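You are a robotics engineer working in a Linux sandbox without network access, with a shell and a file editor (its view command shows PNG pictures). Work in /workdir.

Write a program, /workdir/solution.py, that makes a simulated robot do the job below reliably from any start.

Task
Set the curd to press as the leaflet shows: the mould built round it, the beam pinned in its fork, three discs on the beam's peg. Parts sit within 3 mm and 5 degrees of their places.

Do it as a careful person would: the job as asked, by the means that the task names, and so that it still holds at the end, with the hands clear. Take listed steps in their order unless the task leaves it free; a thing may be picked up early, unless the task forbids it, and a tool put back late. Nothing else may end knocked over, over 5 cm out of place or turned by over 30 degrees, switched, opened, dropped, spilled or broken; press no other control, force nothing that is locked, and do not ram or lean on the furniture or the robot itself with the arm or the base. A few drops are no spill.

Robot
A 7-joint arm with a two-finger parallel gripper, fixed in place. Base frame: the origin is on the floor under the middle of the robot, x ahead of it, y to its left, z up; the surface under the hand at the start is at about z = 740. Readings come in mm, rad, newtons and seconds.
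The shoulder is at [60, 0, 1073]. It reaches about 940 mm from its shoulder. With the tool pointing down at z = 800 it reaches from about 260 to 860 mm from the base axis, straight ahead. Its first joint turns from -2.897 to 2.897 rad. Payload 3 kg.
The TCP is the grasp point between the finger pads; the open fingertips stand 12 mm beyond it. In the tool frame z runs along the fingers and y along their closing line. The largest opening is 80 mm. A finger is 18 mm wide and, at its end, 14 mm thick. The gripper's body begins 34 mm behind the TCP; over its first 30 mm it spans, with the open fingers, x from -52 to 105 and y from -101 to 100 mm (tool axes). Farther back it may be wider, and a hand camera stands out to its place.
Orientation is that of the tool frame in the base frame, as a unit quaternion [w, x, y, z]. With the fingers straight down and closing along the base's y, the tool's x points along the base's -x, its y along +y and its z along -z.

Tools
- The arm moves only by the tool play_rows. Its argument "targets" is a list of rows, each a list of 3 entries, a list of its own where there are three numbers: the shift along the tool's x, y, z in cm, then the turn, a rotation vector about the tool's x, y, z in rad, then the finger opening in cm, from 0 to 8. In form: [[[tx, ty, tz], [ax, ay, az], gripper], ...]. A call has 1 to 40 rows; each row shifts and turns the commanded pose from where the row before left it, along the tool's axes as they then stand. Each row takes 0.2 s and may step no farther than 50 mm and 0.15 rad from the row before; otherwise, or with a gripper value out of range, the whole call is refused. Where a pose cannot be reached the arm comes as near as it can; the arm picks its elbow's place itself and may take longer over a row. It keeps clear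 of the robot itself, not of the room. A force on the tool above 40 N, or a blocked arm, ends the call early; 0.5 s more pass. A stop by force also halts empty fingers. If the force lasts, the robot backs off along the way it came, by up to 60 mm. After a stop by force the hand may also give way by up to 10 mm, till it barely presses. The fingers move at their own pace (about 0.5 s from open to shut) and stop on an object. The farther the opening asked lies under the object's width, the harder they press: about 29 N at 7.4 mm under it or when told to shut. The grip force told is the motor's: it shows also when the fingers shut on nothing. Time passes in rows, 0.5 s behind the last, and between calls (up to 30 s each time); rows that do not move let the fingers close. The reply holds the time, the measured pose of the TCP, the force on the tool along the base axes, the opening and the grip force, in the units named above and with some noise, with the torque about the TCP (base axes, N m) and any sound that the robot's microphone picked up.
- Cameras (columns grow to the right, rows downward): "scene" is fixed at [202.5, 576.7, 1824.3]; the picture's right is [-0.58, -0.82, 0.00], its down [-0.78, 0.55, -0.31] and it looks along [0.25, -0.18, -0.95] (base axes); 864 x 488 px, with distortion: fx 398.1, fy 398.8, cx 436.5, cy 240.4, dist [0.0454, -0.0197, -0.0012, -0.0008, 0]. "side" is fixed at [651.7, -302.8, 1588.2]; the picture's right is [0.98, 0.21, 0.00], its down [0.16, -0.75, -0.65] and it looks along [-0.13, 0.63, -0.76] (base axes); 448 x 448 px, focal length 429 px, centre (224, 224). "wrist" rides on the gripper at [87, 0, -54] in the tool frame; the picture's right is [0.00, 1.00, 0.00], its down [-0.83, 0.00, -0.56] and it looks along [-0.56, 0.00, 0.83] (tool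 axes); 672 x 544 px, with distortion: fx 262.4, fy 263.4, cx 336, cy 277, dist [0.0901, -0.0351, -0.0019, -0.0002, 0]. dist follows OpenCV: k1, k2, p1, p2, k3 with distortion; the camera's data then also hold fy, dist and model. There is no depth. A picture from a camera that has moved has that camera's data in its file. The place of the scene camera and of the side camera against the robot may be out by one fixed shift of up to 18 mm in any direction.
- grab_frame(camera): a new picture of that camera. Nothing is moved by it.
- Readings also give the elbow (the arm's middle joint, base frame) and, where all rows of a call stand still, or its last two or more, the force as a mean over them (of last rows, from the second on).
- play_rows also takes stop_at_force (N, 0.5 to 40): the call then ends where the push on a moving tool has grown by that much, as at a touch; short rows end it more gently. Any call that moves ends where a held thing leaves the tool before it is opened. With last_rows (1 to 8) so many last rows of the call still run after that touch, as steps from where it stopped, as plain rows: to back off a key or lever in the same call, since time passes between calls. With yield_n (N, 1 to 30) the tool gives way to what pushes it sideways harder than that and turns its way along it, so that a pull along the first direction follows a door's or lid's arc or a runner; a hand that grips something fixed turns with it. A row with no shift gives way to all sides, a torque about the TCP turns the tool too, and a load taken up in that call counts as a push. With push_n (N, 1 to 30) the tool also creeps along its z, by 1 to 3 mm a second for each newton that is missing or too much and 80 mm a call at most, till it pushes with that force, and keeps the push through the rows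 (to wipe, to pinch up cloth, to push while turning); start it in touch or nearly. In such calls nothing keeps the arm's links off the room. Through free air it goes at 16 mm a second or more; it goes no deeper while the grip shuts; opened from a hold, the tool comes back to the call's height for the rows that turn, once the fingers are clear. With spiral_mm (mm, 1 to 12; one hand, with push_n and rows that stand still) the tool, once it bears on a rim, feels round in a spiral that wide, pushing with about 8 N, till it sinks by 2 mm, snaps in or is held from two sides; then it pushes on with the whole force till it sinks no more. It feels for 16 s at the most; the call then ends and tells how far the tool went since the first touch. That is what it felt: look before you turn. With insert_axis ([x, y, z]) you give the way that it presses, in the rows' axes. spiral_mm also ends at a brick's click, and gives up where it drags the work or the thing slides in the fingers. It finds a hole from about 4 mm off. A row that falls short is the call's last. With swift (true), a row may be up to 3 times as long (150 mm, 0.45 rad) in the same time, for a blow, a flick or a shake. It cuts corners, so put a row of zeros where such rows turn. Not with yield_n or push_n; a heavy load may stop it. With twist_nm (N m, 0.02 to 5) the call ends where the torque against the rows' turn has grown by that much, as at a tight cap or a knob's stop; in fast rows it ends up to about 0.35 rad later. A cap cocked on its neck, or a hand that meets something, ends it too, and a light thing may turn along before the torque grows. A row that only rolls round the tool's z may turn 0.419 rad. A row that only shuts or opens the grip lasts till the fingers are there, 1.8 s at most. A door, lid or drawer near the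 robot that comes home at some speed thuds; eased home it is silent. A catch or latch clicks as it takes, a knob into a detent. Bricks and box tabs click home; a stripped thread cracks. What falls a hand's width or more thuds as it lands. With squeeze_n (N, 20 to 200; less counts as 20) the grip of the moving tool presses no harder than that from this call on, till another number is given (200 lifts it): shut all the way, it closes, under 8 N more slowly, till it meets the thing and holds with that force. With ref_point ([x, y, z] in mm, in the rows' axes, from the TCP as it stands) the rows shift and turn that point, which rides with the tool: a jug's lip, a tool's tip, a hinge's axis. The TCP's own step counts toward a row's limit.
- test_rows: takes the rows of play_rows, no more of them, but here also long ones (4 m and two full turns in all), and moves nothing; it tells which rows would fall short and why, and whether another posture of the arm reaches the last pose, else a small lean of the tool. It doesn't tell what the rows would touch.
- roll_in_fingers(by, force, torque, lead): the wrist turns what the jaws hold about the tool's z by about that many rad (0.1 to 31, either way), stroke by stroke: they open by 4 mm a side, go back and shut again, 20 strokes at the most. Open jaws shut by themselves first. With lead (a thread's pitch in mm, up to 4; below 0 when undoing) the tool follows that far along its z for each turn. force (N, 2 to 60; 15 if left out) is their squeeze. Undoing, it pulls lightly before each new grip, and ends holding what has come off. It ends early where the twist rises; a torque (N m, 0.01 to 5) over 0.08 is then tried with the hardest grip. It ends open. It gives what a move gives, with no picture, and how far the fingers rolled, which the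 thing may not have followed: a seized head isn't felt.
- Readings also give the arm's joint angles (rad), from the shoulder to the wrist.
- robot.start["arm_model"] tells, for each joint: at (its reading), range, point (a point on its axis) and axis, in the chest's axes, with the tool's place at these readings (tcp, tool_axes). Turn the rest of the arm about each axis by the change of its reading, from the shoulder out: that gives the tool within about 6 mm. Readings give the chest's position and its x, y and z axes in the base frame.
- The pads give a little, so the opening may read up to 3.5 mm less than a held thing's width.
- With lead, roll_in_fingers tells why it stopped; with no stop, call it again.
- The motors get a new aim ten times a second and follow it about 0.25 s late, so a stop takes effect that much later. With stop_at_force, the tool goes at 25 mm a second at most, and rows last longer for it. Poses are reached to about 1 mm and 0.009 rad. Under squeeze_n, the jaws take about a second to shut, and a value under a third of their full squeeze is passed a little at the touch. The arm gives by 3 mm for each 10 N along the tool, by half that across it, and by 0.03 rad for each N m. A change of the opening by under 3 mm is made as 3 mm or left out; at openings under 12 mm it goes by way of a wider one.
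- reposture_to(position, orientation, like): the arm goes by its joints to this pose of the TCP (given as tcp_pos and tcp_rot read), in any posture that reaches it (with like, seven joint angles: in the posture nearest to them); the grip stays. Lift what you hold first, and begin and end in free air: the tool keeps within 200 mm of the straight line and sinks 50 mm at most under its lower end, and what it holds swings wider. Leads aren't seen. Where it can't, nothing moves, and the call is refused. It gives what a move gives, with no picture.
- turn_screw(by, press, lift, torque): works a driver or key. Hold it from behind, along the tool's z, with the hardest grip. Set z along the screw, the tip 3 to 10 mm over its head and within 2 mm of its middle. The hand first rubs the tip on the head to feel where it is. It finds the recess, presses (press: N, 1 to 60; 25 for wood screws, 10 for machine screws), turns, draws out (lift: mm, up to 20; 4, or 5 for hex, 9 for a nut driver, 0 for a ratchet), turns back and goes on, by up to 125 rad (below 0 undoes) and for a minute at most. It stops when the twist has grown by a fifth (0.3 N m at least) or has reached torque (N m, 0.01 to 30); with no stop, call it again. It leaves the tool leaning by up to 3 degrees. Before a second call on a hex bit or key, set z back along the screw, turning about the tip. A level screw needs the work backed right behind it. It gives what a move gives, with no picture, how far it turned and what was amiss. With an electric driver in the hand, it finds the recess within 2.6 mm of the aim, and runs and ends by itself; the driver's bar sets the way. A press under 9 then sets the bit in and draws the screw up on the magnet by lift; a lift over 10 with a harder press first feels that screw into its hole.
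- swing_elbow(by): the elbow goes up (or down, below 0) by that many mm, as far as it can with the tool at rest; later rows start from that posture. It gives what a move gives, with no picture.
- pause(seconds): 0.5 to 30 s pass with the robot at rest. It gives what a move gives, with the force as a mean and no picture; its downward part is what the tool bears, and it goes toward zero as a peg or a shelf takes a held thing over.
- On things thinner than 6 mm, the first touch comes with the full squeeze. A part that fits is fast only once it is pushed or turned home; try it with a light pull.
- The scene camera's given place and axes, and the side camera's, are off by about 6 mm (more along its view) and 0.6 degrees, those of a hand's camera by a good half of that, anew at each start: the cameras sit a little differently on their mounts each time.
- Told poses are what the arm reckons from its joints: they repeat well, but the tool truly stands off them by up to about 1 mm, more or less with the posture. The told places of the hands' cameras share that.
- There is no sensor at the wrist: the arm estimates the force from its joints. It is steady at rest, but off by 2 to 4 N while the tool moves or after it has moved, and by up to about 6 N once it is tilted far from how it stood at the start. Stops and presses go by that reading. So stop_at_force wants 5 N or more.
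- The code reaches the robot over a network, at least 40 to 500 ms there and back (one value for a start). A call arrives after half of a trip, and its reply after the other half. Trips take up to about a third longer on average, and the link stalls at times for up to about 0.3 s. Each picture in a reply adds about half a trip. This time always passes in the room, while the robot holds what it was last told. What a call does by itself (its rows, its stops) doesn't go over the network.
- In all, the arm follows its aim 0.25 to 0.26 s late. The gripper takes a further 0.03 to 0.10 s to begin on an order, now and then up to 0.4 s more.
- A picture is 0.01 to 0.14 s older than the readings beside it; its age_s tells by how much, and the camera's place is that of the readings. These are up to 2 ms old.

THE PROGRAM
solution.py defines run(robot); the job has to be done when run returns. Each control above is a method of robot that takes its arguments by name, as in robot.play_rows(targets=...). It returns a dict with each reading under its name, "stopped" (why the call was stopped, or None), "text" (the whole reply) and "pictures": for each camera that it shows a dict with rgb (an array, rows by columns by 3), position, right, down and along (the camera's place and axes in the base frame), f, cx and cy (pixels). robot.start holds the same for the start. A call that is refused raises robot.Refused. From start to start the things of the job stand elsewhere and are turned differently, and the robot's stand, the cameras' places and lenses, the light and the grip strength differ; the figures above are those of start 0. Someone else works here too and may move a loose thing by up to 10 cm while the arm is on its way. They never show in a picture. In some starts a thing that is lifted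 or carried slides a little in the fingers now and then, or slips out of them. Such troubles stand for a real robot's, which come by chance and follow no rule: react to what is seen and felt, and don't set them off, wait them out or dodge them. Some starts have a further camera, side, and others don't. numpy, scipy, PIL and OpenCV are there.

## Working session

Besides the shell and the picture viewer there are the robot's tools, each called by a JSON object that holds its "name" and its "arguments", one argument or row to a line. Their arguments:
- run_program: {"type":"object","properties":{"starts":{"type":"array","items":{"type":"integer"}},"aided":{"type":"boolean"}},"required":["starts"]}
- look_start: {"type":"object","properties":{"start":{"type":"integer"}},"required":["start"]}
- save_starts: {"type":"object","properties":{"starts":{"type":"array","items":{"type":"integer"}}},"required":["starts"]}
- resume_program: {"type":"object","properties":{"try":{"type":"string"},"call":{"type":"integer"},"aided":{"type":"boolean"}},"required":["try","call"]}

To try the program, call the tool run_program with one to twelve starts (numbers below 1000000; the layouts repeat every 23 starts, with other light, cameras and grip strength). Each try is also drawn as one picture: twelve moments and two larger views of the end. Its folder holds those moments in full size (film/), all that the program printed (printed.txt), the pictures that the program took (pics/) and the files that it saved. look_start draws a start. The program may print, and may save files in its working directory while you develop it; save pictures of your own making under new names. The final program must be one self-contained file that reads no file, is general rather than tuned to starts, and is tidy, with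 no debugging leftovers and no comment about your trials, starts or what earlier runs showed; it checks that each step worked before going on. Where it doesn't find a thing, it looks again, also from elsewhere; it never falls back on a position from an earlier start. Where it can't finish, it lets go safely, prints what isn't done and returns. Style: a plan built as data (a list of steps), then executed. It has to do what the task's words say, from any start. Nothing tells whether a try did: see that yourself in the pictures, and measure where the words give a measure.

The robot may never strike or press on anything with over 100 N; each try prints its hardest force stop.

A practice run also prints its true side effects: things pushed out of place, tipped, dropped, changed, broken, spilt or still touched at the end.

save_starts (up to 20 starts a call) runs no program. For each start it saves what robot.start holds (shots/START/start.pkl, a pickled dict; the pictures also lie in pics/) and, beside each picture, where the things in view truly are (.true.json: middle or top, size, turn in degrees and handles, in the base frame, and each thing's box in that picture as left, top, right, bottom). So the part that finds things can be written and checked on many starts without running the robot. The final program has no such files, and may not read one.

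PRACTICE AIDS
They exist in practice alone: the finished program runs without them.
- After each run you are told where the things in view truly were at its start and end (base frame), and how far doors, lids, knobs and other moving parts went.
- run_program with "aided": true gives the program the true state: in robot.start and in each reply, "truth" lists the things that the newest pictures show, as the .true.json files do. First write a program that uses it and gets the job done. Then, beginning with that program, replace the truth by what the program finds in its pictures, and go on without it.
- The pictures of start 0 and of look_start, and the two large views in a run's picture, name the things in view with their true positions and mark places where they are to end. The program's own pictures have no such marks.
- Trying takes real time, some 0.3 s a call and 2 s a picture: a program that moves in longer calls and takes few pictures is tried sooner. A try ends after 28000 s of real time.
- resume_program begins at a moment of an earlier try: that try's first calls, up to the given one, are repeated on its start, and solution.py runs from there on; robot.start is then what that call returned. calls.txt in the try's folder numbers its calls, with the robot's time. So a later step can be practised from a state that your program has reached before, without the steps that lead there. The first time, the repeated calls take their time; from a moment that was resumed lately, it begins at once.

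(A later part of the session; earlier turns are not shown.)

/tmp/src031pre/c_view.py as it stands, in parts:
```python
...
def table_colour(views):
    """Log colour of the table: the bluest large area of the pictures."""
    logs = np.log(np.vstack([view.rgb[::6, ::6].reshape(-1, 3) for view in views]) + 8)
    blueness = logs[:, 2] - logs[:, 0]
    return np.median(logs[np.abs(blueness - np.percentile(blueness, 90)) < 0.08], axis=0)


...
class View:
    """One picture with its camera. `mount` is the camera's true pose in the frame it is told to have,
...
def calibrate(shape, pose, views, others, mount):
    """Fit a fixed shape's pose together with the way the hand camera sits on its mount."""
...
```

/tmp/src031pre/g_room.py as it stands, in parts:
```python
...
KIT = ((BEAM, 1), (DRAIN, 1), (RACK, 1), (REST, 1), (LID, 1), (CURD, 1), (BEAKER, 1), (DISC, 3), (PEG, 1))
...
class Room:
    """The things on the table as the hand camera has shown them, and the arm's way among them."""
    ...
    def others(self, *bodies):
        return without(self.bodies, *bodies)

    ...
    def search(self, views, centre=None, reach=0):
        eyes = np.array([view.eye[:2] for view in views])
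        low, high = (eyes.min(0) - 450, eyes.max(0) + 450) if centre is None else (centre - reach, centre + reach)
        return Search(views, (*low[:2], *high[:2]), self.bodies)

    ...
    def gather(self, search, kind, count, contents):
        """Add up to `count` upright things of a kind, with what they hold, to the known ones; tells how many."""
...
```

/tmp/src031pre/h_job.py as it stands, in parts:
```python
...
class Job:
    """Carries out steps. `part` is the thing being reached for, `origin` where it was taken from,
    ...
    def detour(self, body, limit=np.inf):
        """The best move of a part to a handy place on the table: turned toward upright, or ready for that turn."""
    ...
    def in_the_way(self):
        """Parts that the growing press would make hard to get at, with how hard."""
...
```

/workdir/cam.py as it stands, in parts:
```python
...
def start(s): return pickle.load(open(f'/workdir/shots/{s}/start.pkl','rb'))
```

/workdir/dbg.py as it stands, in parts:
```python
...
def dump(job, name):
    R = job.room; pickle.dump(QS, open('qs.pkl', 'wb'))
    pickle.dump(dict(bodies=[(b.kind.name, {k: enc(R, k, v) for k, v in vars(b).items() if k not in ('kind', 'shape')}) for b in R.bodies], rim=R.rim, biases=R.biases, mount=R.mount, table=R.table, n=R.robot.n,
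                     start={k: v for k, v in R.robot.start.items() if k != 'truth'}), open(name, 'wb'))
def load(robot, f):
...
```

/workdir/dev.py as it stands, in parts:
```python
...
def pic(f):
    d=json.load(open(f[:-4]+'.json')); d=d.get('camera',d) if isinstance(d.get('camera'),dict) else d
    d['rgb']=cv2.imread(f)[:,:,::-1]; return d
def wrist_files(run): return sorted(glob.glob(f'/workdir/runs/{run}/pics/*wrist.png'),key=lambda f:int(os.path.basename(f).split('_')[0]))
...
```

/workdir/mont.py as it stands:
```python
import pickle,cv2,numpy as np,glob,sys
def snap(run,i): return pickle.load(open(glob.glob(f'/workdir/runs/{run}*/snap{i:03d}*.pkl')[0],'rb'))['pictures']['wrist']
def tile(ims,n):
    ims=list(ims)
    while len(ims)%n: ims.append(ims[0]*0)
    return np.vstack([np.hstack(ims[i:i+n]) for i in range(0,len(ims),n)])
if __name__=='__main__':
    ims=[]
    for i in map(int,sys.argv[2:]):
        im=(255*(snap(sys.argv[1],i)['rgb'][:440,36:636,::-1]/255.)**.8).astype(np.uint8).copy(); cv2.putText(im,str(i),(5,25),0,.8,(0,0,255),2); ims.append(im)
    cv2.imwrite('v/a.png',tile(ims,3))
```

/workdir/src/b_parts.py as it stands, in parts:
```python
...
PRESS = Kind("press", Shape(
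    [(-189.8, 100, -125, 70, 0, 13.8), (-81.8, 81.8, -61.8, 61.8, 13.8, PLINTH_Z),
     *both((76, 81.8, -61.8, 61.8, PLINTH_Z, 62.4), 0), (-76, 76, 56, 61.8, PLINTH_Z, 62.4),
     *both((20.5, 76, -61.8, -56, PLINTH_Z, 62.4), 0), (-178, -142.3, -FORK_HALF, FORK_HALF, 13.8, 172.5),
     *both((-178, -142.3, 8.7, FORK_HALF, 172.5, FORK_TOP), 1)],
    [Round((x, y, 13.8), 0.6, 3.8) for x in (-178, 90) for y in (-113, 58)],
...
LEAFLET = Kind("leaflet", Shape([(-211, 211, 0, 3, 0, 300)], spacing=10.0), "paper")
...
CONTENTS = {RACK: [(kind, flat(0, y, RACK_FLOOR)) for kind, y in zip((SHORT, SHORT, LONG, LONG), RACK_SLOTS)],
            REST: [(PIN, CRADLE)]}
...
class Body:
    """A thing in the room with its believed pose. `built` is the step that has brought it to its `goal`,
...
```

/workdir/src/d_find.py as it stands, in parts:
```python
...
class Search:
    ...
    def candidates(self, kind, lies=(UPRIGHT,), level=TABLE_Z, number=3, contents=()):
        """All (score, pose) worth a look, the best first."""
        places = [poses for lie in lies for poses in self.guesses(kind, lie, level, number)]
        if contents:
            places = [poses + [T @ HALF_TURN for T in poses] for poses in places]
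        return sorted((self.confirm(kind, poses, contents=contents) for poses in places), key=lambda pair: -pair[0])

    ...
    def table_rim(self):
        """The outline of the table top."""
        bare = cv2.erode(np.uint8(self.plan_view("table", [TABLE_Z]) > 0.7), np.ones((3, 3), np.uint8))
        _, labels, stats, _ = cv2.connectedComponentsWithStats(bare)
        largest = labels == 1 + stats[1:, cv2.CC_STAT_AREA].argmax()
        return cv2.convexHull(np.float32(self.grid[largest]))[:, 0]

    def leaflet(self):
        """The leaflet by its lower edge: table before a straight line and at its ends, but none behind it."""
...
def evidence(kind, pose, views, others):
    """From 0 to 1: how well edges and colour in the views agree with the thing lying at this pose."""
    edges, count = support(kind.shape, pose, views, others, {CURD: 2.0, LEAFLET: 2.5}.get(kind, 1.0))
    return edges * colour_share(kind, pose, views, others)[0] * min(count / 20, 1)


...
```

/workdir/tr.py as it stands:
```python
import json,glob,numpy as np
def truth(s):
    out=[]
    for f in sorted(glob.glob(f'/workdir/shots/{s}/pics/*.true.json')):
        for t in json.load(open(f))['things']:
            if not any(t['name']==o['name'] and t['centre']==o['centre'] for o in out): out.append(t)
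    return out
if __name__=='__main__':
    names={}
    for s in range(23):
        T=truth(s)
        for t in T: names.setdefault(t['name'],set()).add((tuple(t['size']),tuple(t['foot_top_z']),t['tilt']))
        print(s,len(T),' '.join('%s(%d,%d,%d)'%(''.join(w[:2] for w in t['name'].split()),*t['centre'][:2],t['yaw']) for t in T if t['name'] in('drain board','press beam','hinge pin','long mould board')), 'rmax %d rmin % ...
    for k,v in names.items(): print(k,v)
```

{"name": "run_program", "arguments": {
  "starts": [230,231,232,233,234,235,236,237,238,239,240,241]
}}

```text
start 230: the program ran to its end; ended at 1341 s after 516 calls; force stops 0; side effects: none; picture: runs/031_start230/film.png
truly, at the start (base frame, mm): whey beaker middle [741.0, 32.0, 762.0], turned 118.0 degrees; drain board middle [441.0, 723.0, 752.0], turned -19.0 degrees; short mould board middle [319.0, 559.0, 779.0], turned 43.0 degrees; short mould board middle [293.0, 587.0, 779.0], turned 43.0 degrees; curd bundle middle [640.0, 294.0, 762.0], turned -175.0 degrees; long mould board middle [267.0, 614.0, 776.0], turned 43.0 degrees; long mould board middle [241.0, 642.0, 776.0], turned 43.0 degrees; pressing board middle [832.0, 282.0, 755.0], turned -144.0 degrees; pressing peg middle [634.0, 533.0, 761.0], turned 151.0 degrees; press beam middle [389.0, 357.0, 774.0], turned -52.0 degrees; hinge pin middle [757.0, 185.0, 762.0], turned -28.0 degrees; iron disc middle [731.0, 367.0, 746.0], turned -48.0 degrees; iron disc middle [614.0, 125.0, 746.0], turned -11.0 degrees; iron disc middle [551.0, 204.0, 746.0], turned 179.0 degrees; board rack middle [280.0, 600.0, 750.0], turned 43.0 degrees
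truly, at the end (base frame, mm): whey beaker middle [468.0, 362.0, 768.0], turned 163.0 degrees; drain board middle [525.0, 420.0, 808.0], turned -45.0 degrees; short mould board middle [567.0, 393.0, 835.0], turned 45.0 degrees; short mould board middle [498.0, 463.0, 835.0], turned 45.0 degrees; curd bundle middle [533.0, 428.0, 831.0], turned 135.0 degrees; long mould board middle [556.0, 450.0, 839.0], turned -45.0 degrees; long mould board middle [510.0, 405.0, 839.0], turned -45.0 degrees; pressing board middle [533.0, 428.0, 868.0], turned 135.0 degrees; pressing peg middle [533.0, 428.0, 891.0], turned 0.0 degrees; press beam middle [524.0, 439.0, 947.0], turned -45.0 degrees; hinge pin middle [415.0, 536.0, 925.0], turned -45.0 degrees; iron disc middle [622.0, 340.0, 963.0], turned -39.0 degrees; iron disc middle [622.0, 340.0, 939.0], turned -56.0 degrees; iron disc middle [623.0, 340.0, 951.0], turned -166.0 degrees; pin rest middle [729.0, 198.0, 752.0], turned -28.0 degrees; leaflet middle [901.0, 526.0, 873.0], turned -61.0 degrees
The curd is set to press.

start 231: the program ran to its end; ended at 1082 s after 509 calls; force stops 0; side effects: none; picture: runs/031_start231/film.png
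truly, at the start (base frame, mm): whey beaker middle [499.0, 403.0, 762.0], turned 168.0 degrees; drain board middle [449.0, 570.0, 752.0], turned -172.0 degrees; short mould board middle [267.0, 323.0, 779.0], turned 45.0 degrees; short mould board middle [240.0, 349.0, 779.0], turned 45.0 degrees; curd bundle middle [802.0, 84.0, 762.0], turned 125.0 degrees; long mould board middle [213.0, 376.0, 776.0], turned 45.0 degrees; long mould board middle [185.0, 403.0, 776.0], turned 45.0 degrees; pressing board middle [754.0, -93.0, 755.0], turned -165.0 degrees; pressing peg middle [596.0, 97.0, 761.0], turned -127.0 degrees; press beam middle [367.0, 123.0, 774.0], turned -43.0 degrees; hinge pin middle [639.0, -60.0, 762.0], turned -68.0 degrees; iron disc middle [544.0, 44.0, 746.0], turned -44.0 degrees; iron disc middle [684.0, 131.0, 746.0], turned 98.0 degrees; iron disc middle [776.0, -227.0, 746.0], turned 105.0 degrees
truly, at the end (base frame, mm): whey beaker middle [469.0, 150.0, 768.0], turned -178.0 degrees; drain board middle [526.0, 208.0, 808.0], turned -45.0 degrees; short mould board middle [569.0, 182.0, 835.0], turned 45.0 degrees; short mould board middle [500.0, 251.0, 835.0], turned 45.0 degrees; curd bundle middle [535.0, 216.0, 831.0], turned 135.0 degrees; long mould board middle [512.0, 194.0, 839.0], turned -45.0 degrees; long mould board middle [557.0, 239.0, 839.0], turned -45.0 degrees; pressing board middle [535.0, 216.0, 868.0], turned -45.0 degrees; pressing peg middle [535.0, 216.0, 891.0], turned 174.0 degrees; press beam middle [523.0, 226.0, 947.0], turned -45.0 degrees; hinge pin middle [415.0, 324.0, 925.0], turned -45.0 degrees; iron disc middle [623.0, 128.0, 963.0], turned -119.0 degrees; iron disc middle [623.0, 128.0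, 939.0], turned 144.0 degrees; iron disc middle [623.0, 128.0, 951.0], turned 135.0 degrees; pin rest middle [627.0, -32.0, 752.0], turned -68.0 degrees; leaflet middle [747.0, 371.0, 873.0], turned -44.0 degrees
The curd is set to press.

start 232: the program did not end by itself; ended at 65 s after 30 calls; force stops 0; side effects: none; picture: runs/031_start232/film.png
truly, at the start (base frame, mm): whey beaker middle [580.0, 515.0, 762.0], turned 23.0 degrees; drain board middle [298.0, 766.0, 752.0], turned 29.0 degrees; short mould board middle [105.0, 624.0, 779.0], turned 47.0 degrees; short mould board middle [77.0, 650.0, 779.0], turned 47.0 degrees; curd bundle middle [424.0, 629.0, 762.0], turned 144.0 degrees; long mould board middle [49.0, 676.0, 776.0], turned 47.0 degrees; long mould board middle [21.0, 702.0, 776.0], turned 47.0 degrees; pressing board middle [514.0, 414.0, 755.0], turned -133.0 degrees; pressing peg middle [636.0, 140.0, 761.0], turned -115.0 degrees; press beam middle [221.0, 464.0, 774.0], turned -44.0 degrees; hinge pin middle [602.0, 218.0, 762.0], turned -55.0 degrees; iron disc middle [664.0, 351.0, 746.0], turned 151.0 degrees; iron disc middle [526.0, 170.0, 746.0], turned -27.0 degrees; iron disc middle [444.0, 306.0, 746.0], turned 163.0 degrees; board rack middle [63.0, 663.0, 750.0], turned 47.0 degrees
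truly, at the end (base frame, mm): whey beaker middle [580.0, 515.0, 762.0], turned 23.0 degrees; drain board middle [298.0, 766.0, 752.0], turned 29.0 degrees; short mould board middle [105.0, 624.0, 779.0], turned 47.0 degrees; short mould board middle [77.0, 650.0, 779.0], turned 47.0 degrees; curd bundle middle [424.0, 629.0, 762.0], turned 144.0 degrees; long mould board middle [49.0, 676.0, 776.0], turned 47.0 degrees; long mould board middle [21.0, 702.0, 776.0], turned 47.0 degrees; pressing board middle [514.0, 414.0, 755.0], turned -133.0 degrees; pressing peg middle [636.0, 140.0, 761.0], turned -115.0 degrees; press beam middle [221.0, 464.0, 774.0], turned -44.0 degrees; hinge pin middle [602.0, 218.0, 762.0], turned -55.0 degrees; iron disc middle [664.0, 351.0, 746.0], turned 151.0 degrees; iron disc middle [526.0, 170.0, 746.0], turned -27.0 degrees; iron disc middle [444.0, 306.0, 746.0], turned 163.0 degrees; board rack middle [63.0, 663.0, 750.0], turned 47.0 degrees; leaflet middle [710.0, 613.0, 873.0], turned -48.0 degrees

start 233: the program ran to its end; ended at 1403 s after 632 calls; force stops 0; side effects: none; picture: runs/031_start233/film.png
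truly, at the start (base frame, mm): whey beaker middle [740.0, 54.0, 762.0], turned -60.0 degrees; drain board middle [616.0, 476.0, 752.0], turned -9.0 degrees; short mould board middle [428.0, 485.0, 779.0], turned 5.0 degrees; short mould board middle [424.0, 523.0, 779.0], turned 5.0 degrees; curd bundle middle [658.0, 175.0, 762.0], turned 99.0 degrees; long mould board middle [421.0, 560.0, 776.0], turned 5.0 degrees; long mould board middle [417.0, 598.0, 776.0], turned 5.0 degrees; pressing board middle [629.0, -96.0, 755.0], turned 40.0 degrees; pressing peg middle [356.0, -268.0, 761.0], turned -125.0 degrees; press beam middle [342.0, 283.0, 774.0], turned -90.0 degrees; hinge pin middle [427.0, -163.0, 762.0], turned -71.0 degrees; iron disc middle [376.0, -20.0, 746.0], turned 54.0 degrees; iron disc middle [507.0, -1.0, 746.0], turned -33.0 degrees; iron disc middle [478.0, -253.0, 746.0], turned -53.0 degrees
truly, at the end (base frame, mm): whey beaker middle [437.0, 175.0, 768.0], turned -46.0 degrees; drain board middle [519.0, 175.0, 808.0], turned -90.0 degrees; short mould board middle [530.0, 224.0, 835.0], turned 0.0 degrees; short mould board middle [530.0, 126.0, 835.0], turned 0.0 degrees; curd bundle middle [531.0, 176.0, 831.0], turned 90.0 degrees; long mould board middle [563.0, 175.0, 839.0], turned 90.0 degrees; long mould board middle [499.0, 175.0, 839.0], turned 90.0 degrees; pressing board middle [531.0, 175.0, 868.0], turned 90.0 degrees; pressing peg middle [531.0, 175.0, 891.0], turned 139.0 degrees; press beam middle [530.0, 189.0, 947.0], turned -90.0 degrees; hinge pin middle [523.0, 335.0, 925.0], turned -90.0 degrees; iron disc middle [531.0, 49.0, 963.0], turned 69.0 degrees; iron disc middle [531.0, 49.0, 951.0], turned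 -90.0 degrees; iron disc middle [531.0, 50.0, 939.0], turned 7.0 degrees; pin rest middle [416.0, -135.0, 752.0], turned -71.0 degrees
The curd is set to press.

start 234: the program ran to its end; ended at 867 s after 447 calls; force stops 0; side effects: none; picture: runs/031_start234/film.png
truly, at the start (base frame, mm): whey beaker middle [493.0, 314.0, 762.0], turned 50.0 degrees; drain board middle [247.0, 779.0, 752.0], turned 56.0 degrees; short mould board middle [150.0, 609.0, 779.0], turned 49.0 degrees; short mould board middle [121.0, 634.0, 779.0], turned 49.0 degrees; curd bundle middle [674.0, 418.0, 762.0], turned -105.0 degrees; long mould board middle [92.0, 659.0, 776.0], turned 49.0 degrees; long mould board middle [63.0, 684.0, 776.0], turned 49.0 degrees; pressing board middle [524.0, 138.0, 755.0], turned -153.0 degrees; pressing peg middle [606.0, 111.0, 761.0], turned -30.0 degrees; press beam middle [246.0, 370.0, 774.0], turned -45.0 degrees; hinge pin middle [593.0, 231.0, 762.0], turned -61.0 degrees; iron disc middle [706.0, 294.0, 746.0], turned 147.0 degrees; iron disc middle [577.0, 499.0, 746.0], turned -35.0 degrees; iron disc middle [550.0, 391.0, 746.0], turned -38.0 degrees; pin rest middle [577.0, 256.0, 752.0], turned -61.0 degrees
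truly, at the end (base frame, mm): whey beaker middle [326.0, 433.0, 768.0], turned 80.0 degrees; drain board middle [384.0, 489.0, 808.0], turned -45.0 degrees; short mould board middle [427.0, 463.0, 835.0], turned 45.0 degrees; short mould board middle [358.0, 533.0, 835.0], turned 45.0 degrees; curd bundle middle [392.0, 498.0, 831.0], turned -45.0 degrees; long mould board middle [415.0, 520.0, 839.0], turned 135.0 degrees; long mould board middle [370.0, 475.0, 839.0], turned 135.0 degrees; pressing board middle [393.0, 498.0, 868.0], turned -45.0 degrees; pressing peg middle [393.0, 498.0, 891.0], turned 15.0 degrees; press beam middle [382.0, 509.0, 947.0], turned -45.0 degrees; hinge pin middle [274.0, 607.0, 925.0], turned -45.0 degrees; iron disc middle [480.0, 409.0, 939.0], turned -139.0 degrees; iron disc middle [480.0, 409.0, 951.0], turned -5.0 degrees; iron disc middle [480.0, 409.0, 963.0], turned -53.0 degrees; pin rest middle [577.0, 256.0, 752.0], turned -61.0 degrees
The curd is set to press.

start 235: the program ran to its end; ended at 1707 s after 675 calls; force stops 0; side effects: none; picture: runs/031_start235/film.png
truly, at the start (base frame, mm): whey beaker middle [703.0, 408.0, 762.0], turned -59.0 degrees; drain board middle [384.0, 748.0, 752.0], turned -15.0 degrees; short mould board middle [267.0, 587.0, 779.0], turned 44.0 degrees; short mould board middle [241.0, 615.0, 779.0], turned 44.0 degrees; curd bundle middle [805.0, 314.0, 762.0], turned -78.0 degrees; long mould board middle [214.0, 642.0, 776.0], turned 44.0 degrees; long mould board middle [188.0, 669.0, 776.0], turned 44.0 degrees; pressing board middle [741.0, 527.0, 755.0], turned 163.0 degrees; pressing peg middle [795.0, 167.0, 761.0], turned -77.0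 degrees; press beam middle [417.0, 380.0, 774.0], turned -38.0 degrees; hinge pin middle [731.0, 247.0, 762.0], turned -45.0 degrees; iron disc middle [562.0, 610.0, 746.0], turned 112.0 degrees; iron disc middle [609.0, 321.0, 746.0], turned 102.0 degrees; iron disc middle [650.0, 139.0, 746.0], turned 107.0 degrees
truly, at the end (base frame, mm): whey beaker middle [468.0, 433.0, 768.0], turned -30.0 degrees; drain board middle [526.0, 491.0, 808.0], turned -45.0 degrees; short mould board middle [569.0, 464.0, 835.0], turned 45.0 degrees; short mould board middle [499.0, 534.0, 835.0], turned 45.0 degrees; curd bundle middle [534.0, 499.0, 831.0], turned -45.0 degrees; long mould board middle [556.0, 522.0, 839.0], turned 135.0 degrees; long mould board middle [511.0, 476.0, 839.0], turned 135.0 degrees; pressing board middle [533.0, 499.0, 868.0], turned 135.0 degrees; pressing peg middle [534.0, 499.0, 891.0], turned -47.0 degrees; press beam middle [524.0, 509.0, 947.0], turned -45.0 degrees; hinge pin middle [416.0, 607.0, 925.0], turned -45.0 degrees; iron disc middle [623.0, 411.0, 963.0], turned 96.0 degrees; iron disc middle [622.0, 411.0, 951.0], turned 72.0 degrees; iron disc middle [622.0, 411.0, 939.0], turned 47.0 degrees; pin rest middle [708.0, 267.0, 752.0], turned -45.0 degrees; leaflet middle [889.0, 634.0, 873.0], turned -49.0 degrees
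The curd is set to press.

start 236: the program ran to its end; ended at 914 s after 455 calls; force stops 0; side effects: none; picture: runs/031_start236/film.png
truly, at the start (base frame, mm): whey beaker middle [473.0, 628.0, 762.0], turned -26.0 degrees; drain board middle [348.0, 818.0, 752.0], turned -64.0 degrees; short mould board middle [172.0, 654.0, 779.0], turned 20.0 degrees; short mould board middle [159.0, 690.0, 779.0], turned 20.0 degrees; curd bundle middle [642.0, 463.0, 762.0], turned 158.0 degrees; long mould board middle [146.0, 726.0, 776.0], turned 20.0 degrees; long mould board middle [133.0, 761.0, 776.0], turned 20.0 degrees; pressing board middle [823.0, 359.0, 755.0], turned -33.0 degrees; pressing peg middle [592.0, 583.0, 761.0], turned -89.0 degrees; press beam middle [376.0, 353.0, 774.0], turned -43.0 degrees; hinge pin middle [715.0, 265.0, 762.0], turned -47.0 degrees; iron disc middle [740.0, 118.0, 746.0], turned 169.0 degrees; iron disc middle [547.0, 203.0, 746.0], turned 5.0 degrees; iron disc middle [525.0, 339.0, 746.0], turned -163.0 degrees
truly, at the end (base frame, mm): whey beaker middle [397.0, 433.0, 768.0], turned 94.0 degrees; drain board middle [455.0, 491.0, 808.0], turned -45.0 degrees; short mould board middle [497.0, 465.0, 835.0], turned 45.0 degrees; short mould board middle [428.0, 534.0, 835.0], turned 45.0 degrees; curd bundle middle [463.0, 499.0, 831.0], turned 136.0 degrees; long mould board middle [485.0, 522.0, 839.0], turned 135.0 degrees; long mould board middle [440.0, 477.0, 839.0], turned 135.0 degrees; pressing board middle [463.0, 500.0, 868.0], turned 135.0 degrees; pressing peg middle [463.0, 500.0, 891.0], turned 105.0 degrees; press beam middle [454.0, 509.0, 947.0], turned -45.0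 degrees; hinge pin middle [345.0, 607.0, 925.0], turned -45.0 degrees; iron disc middle [552.0, 411.0, 951.0], turned -161.0 degrees; iron disc middle [552.0, 410.0, 939.0], turned 80.0 degrees; iron disc middle [552.0, 410.0, 963.0], turned -178.0 degrees; pin rest middle [694.0, 286.0, 752.0], turned -47.0 degrees; leaflet middle [811.0, 637.0, 873.0], turned -39.0 degrees
The curd is set to press.

start 237: the program ran to its end; ended at 1062 s after 522 calls; force stops 1, the hardest at 40 N; side effects: none; picture: runs/031_start237/film.png
truly, at the start (base frame, mm): whey beaker middle [495.0, 243.0, 762.0], turned 44.0 degrees; drain board middle [380.0, 775.0, 752.0], turned 63.0 degrees; short mould board middle [223.0, 646.0, 779.0], turned 58.0 degrees; short mould board middle [191.0, 666.0, 779.0], turned 58.0 degrees; curd bundle middle [570.0, 371.0, 762.0], turned -119.0 degrees; long mould board middle [158.0, 686.0, 776.0], turned 58.0 degrees; long mould board middle [126.0, 706.0, 776.0], turned 58.0 degrees; pressing board middle [663.0, 469.0, 755.0], turned 146.0 degrees; pressing peg middle [559.0, 205.0, 761.0], turned 126.0 degrees; press beam middle [346.0, 396.0, 774.0], turned -53.0 degrees; hinge pin middle [654.0, 211.0, 762.0], turned -54.0 degrees; iron disc middle [550.0, 553.0, 746.0], turned -132.0 degrees; iron disc middle [776.0, 259.0, 746.0], turned 3.0 degrees; iron disc middle [624.0, 103.0, 746.0], turned -24.0 degrees; pin rest middle [635.0, 235.0, 752.0], turned -54.0 degrees
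truly, at the end (base frame, mm): whey beaker middle [398.0, 432.0, 768.0], turned 60.0 degrees; drain board middle [454.0, 490.0, 808.0], turned -45.0 degrees; short mould board middle [497.0, 464.0, 835.0], turned 45.0 degrees; short mould board middle [428.0, 533.0, 835.0], turned 45.0 degrees; curd bundle middle [462.0, 499.0, 831.0], turned -44.0 degrees; long mould board middle [485.0, 521.0, 839.0], turned 135.0 degrees; long mould board middle [439.0, 476.0, 839.0], turned 135.0 degrees; pressing board middle [462.0, 499.0, 868.0], turned 135.0 degrees; pressing peg middle [463.0, 499.0, 891.0], turned 156.0 degrees; press beam middle [452.0, 509.0, 947.0], turned -45.0 degrees; hinge pin middle [345.0, 607.0, 925.0], turned -45.0 degrees; iron disc middle [551.0, 410.0, 963.0], turned -119.0 degrees; iron disc middle [551.0, 410.0, 951.0], turned 32.0 degrees; iron disc middle [551.0, 410.0, 939.0], turned 50.0 degrees; pin rest middle [635.0, 235.0, 752.0], turned -54.0 degrees
The curd is set to press.

start 238: the program ran to its end; ended at 1089 s after 497 calls; force stops 0; side effects: none; picture: runs/031_start238/film.png
truly, at the start (base frame, mm): whey beaker middle [667.0, 493.0, 762.0], turned -85.0 degrees; drain board middle [379.0, 726.0, 752.0], turned 125.0 degrees; short mould board middle [178.0, 615.0, 779.0], turned 34.0 degrees; short mould board middle [156.0, 646.0, 779.0], turned 34.0 degrees; curd bundle middle [526.0, 365.0, 762.0], turned 53.0 degrees; long mould board middle [135.0, 678.0, 776.0], turned 34.0 degrees; long mould board middle [113.0, 709.0, 776.0], turned 34.0 degrees; pressing board middle [823.0, 398.0, 755.0], turned 19.0 degrees; pressing peg middle [482.0, 210.0, 761.0], turned 174.0 degrees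; press beam middle [312.0, 316.0, 774.0], turned -44.0 degrees; hinge pin middle [604.0, 139.0, 762.0], turned -54.0 degrees; iron disc middle [639.0, 326.0, 746.0], turned -78.0 degrees; iron disc middle [759.0, 124.0, 746.0], turned -176.0 degrees; iron disc middle [658.0, 66.0, 746.0], turned 157.0 degrees; pin rest middle [585.0, 162.0, 752.0], turned -54.0 degrees
truly, at the end (base frame, mm): whey beaker middle [362.0, 398.0, 768.0], turned -69.0 degrees; drain board middle [421.0, 455.0, 808.0], turned -45.0 degrees; short mould board middle [464.0, 428.0, 836.0], turned 45.0 degrees; short mould board middle [394.0, 498.0, 835.0], turned 45.0 degrees; curd bundle middle [429.0, 464.0, 831.0], turned 136.0 degrees; long mould board middle [452.0, 486.0, 839.0], turned 135.0 degrees; long mould board middle [406.0, 441.0, 839.0], turned 135.0 degrees; pressing board middle [430.0, 462.0, 868.0], turned 135.0 degrees; pressing peg middle [430.0, 462.0, 891.0], turned -170.0 degrees; press beam middle [418.0, 473.0, 947.0], turned -45.0 degrees; hinge pin middle [310.0, 571.0, 925.0], turned -45.0 degrees; iron disc middle [517.0, 375.0, 963.0], turned -18.0 degrees; iron disc middle [518.0, 375.0, 951.0], turned -146.0 degrees; iron disc middle [518.0, 375.0, 939.0], turned 172.0 degrees; pin rest middle [585.0, 162.0, 752.0], turned -54.0 degrees; leaflet middle [703.0, 686.0, 873.0], turned -43.0 degrees
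The curd is set to press.

start 239: the program ran to its end; ended at 1026 s after 463 calls; force stops 0; side effects: none; picture: runs/031_start239/film.png
truly, at the start (base frame, mm): whey beaker middle [656.0, 344.0, 762.0], turned 115.0 degrees; drain board middle [481.0, 630.0, 752.0], turned 59.0 degrees; short mould board middle [280.0, 381.0, 779.0], turned 54.0 degrees; short mould board middle [250.0, 404.0, 779.0], turned 54.0 degrees; curd bundle middle [840.0, 165.0, 762.0], turned -21.0 degrees; long mould board middle [219.0, 426.0, 776.0], turned 54.0 degrees; long mould board middle [188.0, 449.0, 776.0], turned 54.0 degrees; pressing board middle [783.0, 64.0, 755.0], turned -55.0 degrees; pressing peg middle [739.0, 264.0, 761.0], turned -39.0 degrees; press beam middle [386.0, 185.0, 774.0], turned -44.0 degrees; hinge pin middle [738.0, -22.0, 762.0], turned -45.0 degrees; iron disc middle [725.0, 144.0, 746.0], turned 135.0 degrees; iron disc middle [597.0, 72.0, 746.0], turned -135.0 degrees; iron disc middle [658.0, -93.0, 746.0], turned -97.0 degrees
truly, at the end (base frame, mm): whey beaker middle [468.0, 221.0, 768.0], turned 114.0 degrees; drain board middle [526.0, 279.0, 808.0], turned -45.0 degrees; short mould board middle [569.0, 252.0, 835.0], turned 45.0 degrees; short mould board middle [499.0, 322.0, 835.0], turned 45.0 degrees; curd bundle middle [534.0, 287.0, 831.0], turned 135.0 degrees; long mould board middle [557.0, 310.0, 839.0], turned -45.0 degrees; long mould board middle [512.0, 265.0, 839.0], turned -45.0 degrees; pressing board middle [534.0, 288.0, 868.0], turned -45.0 degrees; pressing peg middle [534.0, 288.0, 891.0], turned -25.0 degrees; press beam middle [524.0, 297.0, 947.0], turned -45.0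 degrees; hinge pin middle [416.0, 395.0, 925.0], turned -45.0 degrees; iron disc middle [623.0, 197.0, 963.0], turned 180.0 degrees; iron disc middle [622.0, 198.0, 939.0], turned -120.0 degrees; iron disc middle [623.0, 198.0, 951.0], turned -63.0 degrees; pin rest middle [716.0, -2.0, 752.0], turned -45.0 degrees; leaflet middle [814.0, 417.0, 873.0], turned -43.0 degrees
The curd is set to press.

start 240: the program ran to its end; ended at 1337 s after 543 calls; force stops 0; side effects: none; picture: runs/031_start240/film.png
truly, at the start (base frame, mm): whey beaker middle [592.0, 489.0, 762.0], turned 1.0 degrees; drain board middle [316.0, 849.0, 752.0], turned -172.0 degrees; short mould board middle [161.0, 705.0, 779.0], turned 36.0 degrees; short mould board middle [138.0, 736.0, 779.0], turned 36.0 degrees; curd bundle middle [484.0, 743.0, 762.0], turned -106.0 degrees; long mould board middle [116.0, 766.0, 776.0], turned 36.0 degrees; long mould board middle [93.0, 797.0, 776.0], turned 36.0 degrees; pressing board middle [600.0, 633.0, 755.0], turned -141.0 degrees; pressing peg middle [662.0, 531.0, 761.0], turned -39.0 degrees; press beam middle [320.0, 475.0, 774.0], turned -37.0 degrees; hinge pin middle [698.0, 307.0, 762.0], turned -35.0 degrees; iron disc middle [471.0, 323.0, 746.0], turned -122.0 degrees; iron disc middle [570.0, 240.0, 746.0], turned -165.0 degrees; iron disc middle [681.0, 178.0, 746.0], turned 115.0 degrees
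truly, at the end (base frame, mm): whey beaker middle [397.0, 504.0, 768.0], turned 62.0 degrees; drain board middle [456.0, 561.0, 808.0], turned -45.0 degrees; short mould board middle [498.0, 535.0, 835.0], turned 45.0 degrees; short mould board middle [429.0, 604.0, 835.0], turned 45.0 degrees; curd bundle middle [463.0, 571.0, 831.0], turned -45.0 degrees; long mould board middle [486.0, 592.0, 839.0], turned 135.0 degrees; long mould board middle [441.0, 547.0, 839.0], turned 135.0 degrees; pressing board middle [464.0, 571.0, 868.0], turned 135.0 degrees; pressing peg middle [464.0, 571.0, 891.0], turned -22.0 degrees; press beam middle [453.0, 580.0, 947.0], turned -45.0 degrees; hinge pin middle [345.0, 677.0, 925.0], turned -45.0 degrees; iron disc middle [552.0, 481.0, 963.0], turned -122.0 degrees; iron disc middle [551.0, 481.0, 939.0], turned 135.0 degrees; iron disc middle [551.0, 481.0, 951.0], turned 145.0 degrees; pin rest middle [673.0, 323.0, 752.0], turned -35.0 degrees
The curd is set to press.

start 241: the program ran to its end; ended at 1257 s after 574 calls; force stops 0; side effects: none; picture: runs/031_start241/film.png
truly, at the start (base frame, mm): whey beaker middle [669.0, 87.0, 762.0], turned 34.0 degrees; drain board middle [333.0, 773.0, 752.0], turned 12.0 degrees; short mould board middle [129.0, 675.0, 779.0], turned 33.0 degrees; short mould board middle [109.0, 707.0, 779.0], turned 33.0 degrees; curd bundle middle [501.0, 617.0, 762.0], turned -145.0 degrees; long mould board middle [88.0, 739.0, 776.0], turned 33.0 degrees; long mould board middle [68.0, 771.0, 776.0], turned 33.0 degrees; pressing board middle [597.0, 421.0, 755.0], turned 147.0 degrees; pressing peg middle [456.0, 406.0, 762.0], turned 166.0 degrees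; press beam middle [263.0, 416.0, 774.0], turned -46.0 degrees; hinge pin middle [526.0, 141.0, 762.0], turned -57.0 degrees; iron disc middle [511.0, 368.0, 746.0], turned -124.0 degrees; iron disc middle [760.0, 378.0, 746.0], turned -132.0 degrees; iron disc middle [685.0, 319.0, 746.0], turned 45.0 degrees
truly, at the end (base frame, mm): whey beaker middle [327.0, 433.0, 768.0], turned 79.0 degrees; drain board middle [384.0, 490.0, 808.0], turned -45.0 degrees; short mould board middle [358.0, 533.0, 835.0], turned 45.0 degrees; short mould board middle [427.0, 464.0, 835.0], turned 45.0 degrees; curd bundle middle [392.0, 499.0, 831.0], turned 135.0 degrees; long mould board middle [415.0, 520.0, 839.0], turned 135.0 degrees; long mould board middle [370.0, 475.0, 839.0], turned 135.0 degrees; pressing board middle [393.0, 499.0, 868.0], turned 135.0 degrees; pressing peg middle [393.0, 499.0, 891.0], turned 91.0 degrees; press beam middle [382.0, 509.0, 947.0], turned -45.0 degrees; hinge pin middle [274.0, 607.0, 925.0], turned -45.0 degrees; iron disc middle [482.0, 411.0, 951.0], turned -125.0 degrees; iron disc middle [482.0, 410.0, 963.0], turned 179.0 degrees; iron disc middle [482.0, 411.0, 939.0], turned 106.0 degrees; pin rest middle [509.0, 166.0, 752.0], turned -57.0 degrees; leaflet middle [726.0, 636.0, 873.0], turned -47.0 degrees
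The curd is set to press.
```

```bash
cd /workdir; cat runs/031_start232/printed.txt; tail -8 runs/031_start232/calls.txt | cut -c1-250; ls runs/031_start232 runs/031_start232/pics
```

```text
23 52.4 s play_rows
24 52.4 s grab_frame
25 56.7 s play_rows
26 56.8 s grab_frame
27 61.0 s play_rows
28 61.1 s grab_frame
29 65.2 s play_rows
30 65.3 s grab_frame
runs/031_start232:
calls.txt
film
film.png
pics
printed.txt
solution.py

runs/031_start232/pics:
000_scene.json
000_scene.png
000_side.json
000_side.png
000_wrist.json
000_wrist.png
004_wrist.json
004_wrist.png
006_wrist.json
006_wrist.png
009_wrist.json
009_wrist.png
011_wrist.json
011_wrist.png
015_wrist.json
015_wrist.png
018_wrist.json
018_wrist.png
020_wrist.json
020_wrist.png
023_wrist.json
023_wrist.png
025_wrist.json
025_wrist.png
028_wrist.json
028_wrist.png
031_wrist.json
031_wrist.png
033_wrist.json
033_wrist.png
036_wrist.json
036_wrist.png
038_wrist.json
038_wrist.png
```

```bash
cd /workdir; cat runs/031_start232/calls.txt | tr '\n' ';'; echo; cat src/e_arm.py | sed -n 1,210p
```

```text
1 1.2 s play_rows;2 6.7 s play_rows;3 6.8 s grab_frame;4 9.8 s play_rows;5 9.9 s grab_frame;6 13.0 s play_rows;7 13.1 s grab_frame;8 16.1 s play_rows;9 16.2 s grab_frame;10 19.2 s play_rows;11 20.1 s swing_elbow;12 20.2 s grab_frame;13 25.2 s play_rows;14 25.3 s grab_frame;15 28.4 s play_rows;16 28.4 s grab_frame;17 31.5 s play_rows;18 31.6 s grab_frame;19 34.6 s play_rows;20 34.7 s grab_frame;21 37.8 s play_rows;22 37.8 s grab_frame;23 52.4 s play_rows;24 52.4 s grab_frame;25 56.7 s play_rows;26 56.8 s grab_frame;27 61.0 s play_rows;28 61.1 s grab_frame;29 65.2 s play_rows;30 65.3 s grab_frame;
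# ---------------------------------------------------------------- the arm

DOWN = frame(rot=np.diag([-1.0, 1, -1]))
MAX_ROWS = 40


class Trouble(Exception):
    """Something did not go as planned; the text says what."""


def twist(angles):
    """How far the upper arm or the forearm has rolled away from the elbow-up posture; 1 is too far."""
    return max(abs(angles[2]), abs(angles[4]) / 2.2)


class Linkage:
    """The arm's geometry: which poses it reaches with ease, and where its links are then."""

    def __init__(self, start):
        model = start["arm_model"]
        chest = frame(start["chest position"], np.array(start["chest axes"], float).T)
        self.rest, self.range = np.array(model["at"]), np.array(model["range"])
        self.points, self.axes = apply(chest, model["point"]), unit(model["axis"]) @ chest[:3, :3].T
        self.tool = chest @ frame(model["tcp"], Rotation.from_matrix(np.array(model["tool_axes"]).T).as_matrix())
        self.shoulder = self.points[1]

    def polar(self, point):
        """Radius and bearing of a point about the first joint."""
        x, y = (point - self.shoulder)[:2]
        return np.hypot(x, y), np.arctan2(y, x)

    def split(self, tool):
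        """Radius, bearing, height, heading and lean of a tool pose. The heading is the one the wrist can take."""
        radius, bearing = self.polar(tool[:3, 3])
        middle = bearing - self.range[6].mean()
        heading = middle + wrap(yaw_of(tool @ DOWN) - middle)
        return np.r_[radius, bearing, tool[2, 3], heading, rotvec(flat(0, 0, 0, -heading) @ tool @ DOWN)]

    def join(self, values):
        radius, bearing, z, heading = values[:4]
        x, y = self.shoulder[:2] + radius * np.array([np.cos(bearing), np.sin(bearing)])
        return flat(x, y, z, heading) @ frame(rot=values[4:]) @ DOWN

    def drawn_in(self, tool, radius, z):
        """An upright pose on the tool's bearing, with a heading near the tool's that is easy on the wrist."""
        _, bearing, _, heading = self.split(tool)[:4]
        roll = np.clip(bearing - heading, *(self.range[6] + (0.6, -0.6)))
        return self.join(np.r_[radius, bearing, z, bearing - roll, 0, 0, 0])

    def forward(self, angles):
        """A point on each joint's axis, the axes, and the tool's pose."""
        T, points, axes = np.eye(4), [], []
        for point, axis, turn in zip(self.points, self.axes, angles - self.rest):
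            points.append(apply(T, point))
            axes.append(T[:3, :3] @ axis)
            R = cv2.Rodrigues(axis * turn)[0]
            T = T @ frame(point - R @ point, R)
        return np.array(points), np.array(axes), T @ self.tool

    def may_reach(self, tool):
        """A quick test that rules out poses which are plainly too far."""
        wrist = apply(tool, (0, 0, -207)) - self.shoulder
        ahead = abs(wrist @ tool[:3, 2])
        return np.hypot(ahead, np.sqrt(wrist @ wrist - ahead ** 2) - 88) < 718

    def solve(self, tool, angles, moving=1):
        """The joint angles nearest to the given ones that reach the pose, or None."""
        for _ in range(14):
            points, axes, now = self.forward(angles)
            miss = np.r_[(tool - now)[:3, 3] / 300, cv2.Rodrigues(tool[:3, :3] @ now[:3, :3].T)[0].ravel()]
            if np.abs(miss).max() < 0.003:
                return angles
            J = np.c_[np.cross(axes, now[:3, 3] - points) / 300, axes].T * moving
            step = J.T @ np.linalg.solve(J @ J.T + 1e-3 * np.eye(6), miss)
            angles = np.clip(angles + step / max(1, np.abs(step).max() / 0.7), *self.range.T)
        return None

    def posture(self, tool):
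        """Joint angles with the elbow up that reach the pose, or None."""
        _, bearing, _, heading = self.split(tool)[:4]
        return self.solve(tool, np.array([bearing, 0.4, 0, 1.7, 0, 1.1, bearing - heading]), np.arange(7) != 2)

    def descent(self, tool):
        """The postures by which the arm comes down to a pose, turning its joints as little as it can; or None."""
        postures = [self.posture(raised(tool, 110))]
        for height in (70, 35, 0):
            postures.append(None if postures[-1] is None else self.solve(raised(tool, height), postures[-1]))
        return None if postures[-1] is None else postures

    def strain(self, angles):
        """0 for an easy posture, growing to 1 at a joint's limit or with the arm stretched out or twisted."""
        room = np.minimum(angles - self.range[:, 0], self.range[:, 1] - angles).min()
        stretch = np.linalg.norm(self.forward(angles)[0][5] - self.shoulder)
        kink = abs(np.sin(angles[4])) * (0.7 - abs(angles[5]))
        return max(0, 1 - room / 0.4, (stretch - 660) / 55, (270 - stretch) / 85, kink, twist(angles))

    def links(self, angles):
        """Centres and radii of balls that cover the wrist and the forearm."""
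        points, axes, tool = self.forward(angles)
        wrist, forearm, side = points[5], axes[4], axes[5]
        balls = [(apply(tool, (0, 0, -z)), 49) for z in (140, 175, 210, 245)]
        balls.append(((wrist + balls[2][0]) / 2, 52))
        balls += [(wrist - back * forearm + out * side, radius) for back, out, radius in (
            (0, 0, 53), (0, 45, 55), (0, 85, 62), (55, 85, 47), (105, 75, 48), (160, 50, 56), (215, 15, 62),
            (270, 0, 62), (330, 0, 66))]
        return np.array([ball[0] for ball in balls]), np.array([ball[1] for ball in balls])

    def swing(self, a, b, pace=35.0):
        """Poses from a to b, in an arc about the first joint, about `pace` mm apart."""
        a, b = self.split(a), self.split(b)
        d = np.abs(b - a)
        length = np.linalg.norm([d[0], d[1] * max(a[0], b[0]), d[2]])
        count = int(max(length / pace, (d[3] + np.linalg.norm(d[4:])) * 300 / pace)) + 1
        return [self.join(a + (b - a) * (i + 1) / count) for i in range(count)]


def straight(a, b, pace):
    """Poses on the line from a to b, at most `pace` mm apart."""
    step = offset(b, a)
    count = int(max(np.linalg.norm(step[:3]) / pace, np.linalg.norm(step[3:]) / min(0.1, pace / 100))) + 1
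    return [nudged(a, step * (i + 1) / count) for i in range(count)]


def distance(a, b):
    return np.linalg.norm((a - b)[:3, 3])


class Arm:
    """Moves the tool. `tool` is its measured pose, `aim` the pose that the arm is holding it toward."""

    def __init__(self, robot):
        self.robot, self.linkage = robot, Linkage(robot.start)
        self.opening, self.held_width = min(robot.start["grip_width"], 80.0), 0.0
        self.read(robot.start)
        self.aim = self.tool

    def read(self, reply):
        w, x, y, z = reply["tcp_rot"]
        self.tool = frame(reply["tcp_pos"], Rotation.from_quat([x, y, z, w]).as_matrix())
        self.width, self.stopped = reply["grip_width"], reply["stopped"]
        self.angles, self.elbow = np.array(reply["joint angles"]), np.array(reply["elbow"])

    def reckon(self, path, in_touch):
        """The aim after a call. Small misses are mostly friction, so only a part of them is believed."""
        if self.stopped and (not in_touch or "measured" in self.stopped):
            return self.tool
        if self.stopped:
            fine = [T for a, b in zip(path, path[1:]) for T in straight(a, b, 0.1)]
            return min(fine, key=lambda T: distance(T, self.tool))
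        miss = offset(self.tool, path[-1])
        shares = 0.3 + 0.3 * np.linalg.norm(miss[:3]), 0.2 + 40 * np.linalg.norm(miss[3:])
        return path[-1] if in_touch else nudged(path[-1], miss * np.minimum(np.repeat(shares, 3), 1))

    def play(self, poses, **options):
        """Go through the poses; tells why the arm stopped early, if it did.
        Rows count in tenths of a mm, so each makes up for what the one before was rounded by."""
        for i in range(0, len(poses), MAX_ROWS):
            path, rows = [self.aim], []
            for pose in poses[i:i + MAX_ROWS]:
                step = inv(path[-1]) @ pose
                shift, turn = step[:3, 3].round(1), rotvec(step).round(4)
                path.append(path[-1] @ frame(shift, turn))
                rows.append([(shift / 10).tolist(), turn.tolist(), self.opening / 10])
            self.read(self.robot.play_rows(targets=rows, **options))
            self.aim = self.reckon(path, "stop_at_force" in options)
            if self.width < self.held_width - 3.5:
                raise Trouble("it slipped out of the fingers")
            if self.stopped:
                break
        return self.stopped

    def follow(self, poses):
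        """Go through free air."""
        if self.play(poses + poses[-1:]):
            raise Trouble(f"the arm stopped on its way ({self.stopped})")

    def move(self, target, pace=20.0, within=1.0):
        """Go straight to a pose through free air, and close in on it."""
        for _ in range(4):
            self.follow(straight(self.aim, target, pace))
            if distance(self.tool, target) < within and np.linalg.norm(offset(self.tool, target)[3:]) < 0.011 * within:
                return
        if distance(self.tool, target) > 2 * within + 2:
            raise Trouble("the arm does not reach its aim")

    def feel(self, target, near, pace=1.0, force=6.0):
        """Go toward a pose until something is in the way; tells whether the tool came within `near` of it."""
        touched = self.play(straight(self.aim, target, pace), stop_at_force=force)
        return not touched or distance(self.tool, target) < near

    def grip(self, opening, **options):
        self.opening, self.held_width = float(np.clip(opening, 0, 80)), 0.0
        self.play([self.aim] * 3, **options)

    def raise_elbow(self):
        """The elbow drifts sideways by itself; bring it back to where the plans expect it."""
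        angles = self.linkage.posture(self.tool)
        if angles is not None and np.linalg.norm(self.linkage.forward(angles)[0][3] - self.elbow) > 35:
            self.read(self.robot.swing_elbow(by=200))
            self.aim = self.tool

    def reposture(self, tool):
        """Go by the joints to the elbow-up posture at a pose that is well clear of everything."""
        x, y, z, w = Rotation.from_matrix(tool[:3, :3]).as_quat().tolist()
        like = self.linkage.posture(tool).tolist()
        with suppress(self.robot.Refused):
            self.read(self.robot.reposture_to(position=tool[:3, 3].tolist(), orientation=[w, x, y, z], like=like))
        self.aim = self.tool
```

```bash
cd /workdir; cat > /tmp/r232.py <<'E'
import sys,resource; sys.path.insert(0,'/workdir')
from dev import *
run=sys.argv[1]
V=[View(pic(f),80) for f in wrist_files(run)[1:15]]
tab=table_colour(V[:10])
for v in V: v.table=tab
t0=time.time()
def note(*a): print('%.0fs %dMB'%(time.time()-t0,resource.getrusage(0).ru_maxrss/1024),*a,flush=True)
R=Room.__new__(Room); R.bodies=[]; R.lost=[]
for _,pose in R.search(V[:10]).candidates(PRESS,number=2):
    pose,M=calibrate(PRESS.shape,pose,V[:10],[],np.eye(4)); e=evidence(PRESS,pose,V[:10],[]); note('press',e)
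    if e>0.6: break
R.bodies.append(Body(PRESS,pose,built=True)); press=R.bodies[0]
R.bodies+=[Body(LEAFLET,p) for s,p in R.search(V[:10]).leaflet()[:1] if s>0.55]; note('leaflet',len(R.bodies))
press.pose,M=calibrate(PRESS.shape,press.pose,V,R.others(press),M); note('cal')
S=R.search(V); note('search',S.grid.shape)
for kind,count in KIT: note(kind.name,R.gather(S,kind,count,CONTENTS.get(kind,())))
R.rim=S.table_rim(); note('rim')
press.pose,M=calibrate(PRESS.shape,press.pose,V,R.others(press),M); note('cal')
pickle.dump((R.bodies,R.rim,M,tab),open('/tmp/w232.pkl','wb')) if 0 else None
import t_plan
A=pickle.load(open('/workdir/runs/030_start92/state-1.pkl','rb'))['start']
for s in glob.glob('/workdir/shots/2/start.pkl'): A=pickle.load(open(s,'rb'))
class Rb: start=A; Refused=KeyError
J=Job(Rb); J.room.bodies=R.bodies; J.room.rim=R.rim
h=J.in_the_way(); note('in the way',[(b.kind.name,c) for b,c in h])
for b,c in h:
    m=J.detour(b,min(c-1.5,50)); note('detour',b.kind.name,m.cost)
E
./py /tmp/r232.py 031_start232
```

```text
5s 618MB press 0.9208402274019787
7s 618MB leaflet 2
9s 618MB cal
10s 618MB search (580, 634, 2)
15s 630MB beam 1
19s 630MB drain board 1
26s 630MB board rack 1
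29s 630MB pin rest 1
30s 630MB pressing board 1
32s 630MB curd 1
33s 630MB beaker 1
35s 630MB disc 3
36s 630MB pressing peg 1
36s 630MB rim
38s 630MB cal
72s 630MB in the way [('drain board', np.float64(5.142563156684192)), ('curd', inf)]
74s 630MB detour drain board 3.642563156684192
74s 630MB detour curd 50
```

{"name": "save_starts", "arguments": {
  "starts": [232]
}}

```text
shots/232: start.pkl, pics/000_scene.true.json, pics/000_wrist.true.json, pics/000_side.true.json
```

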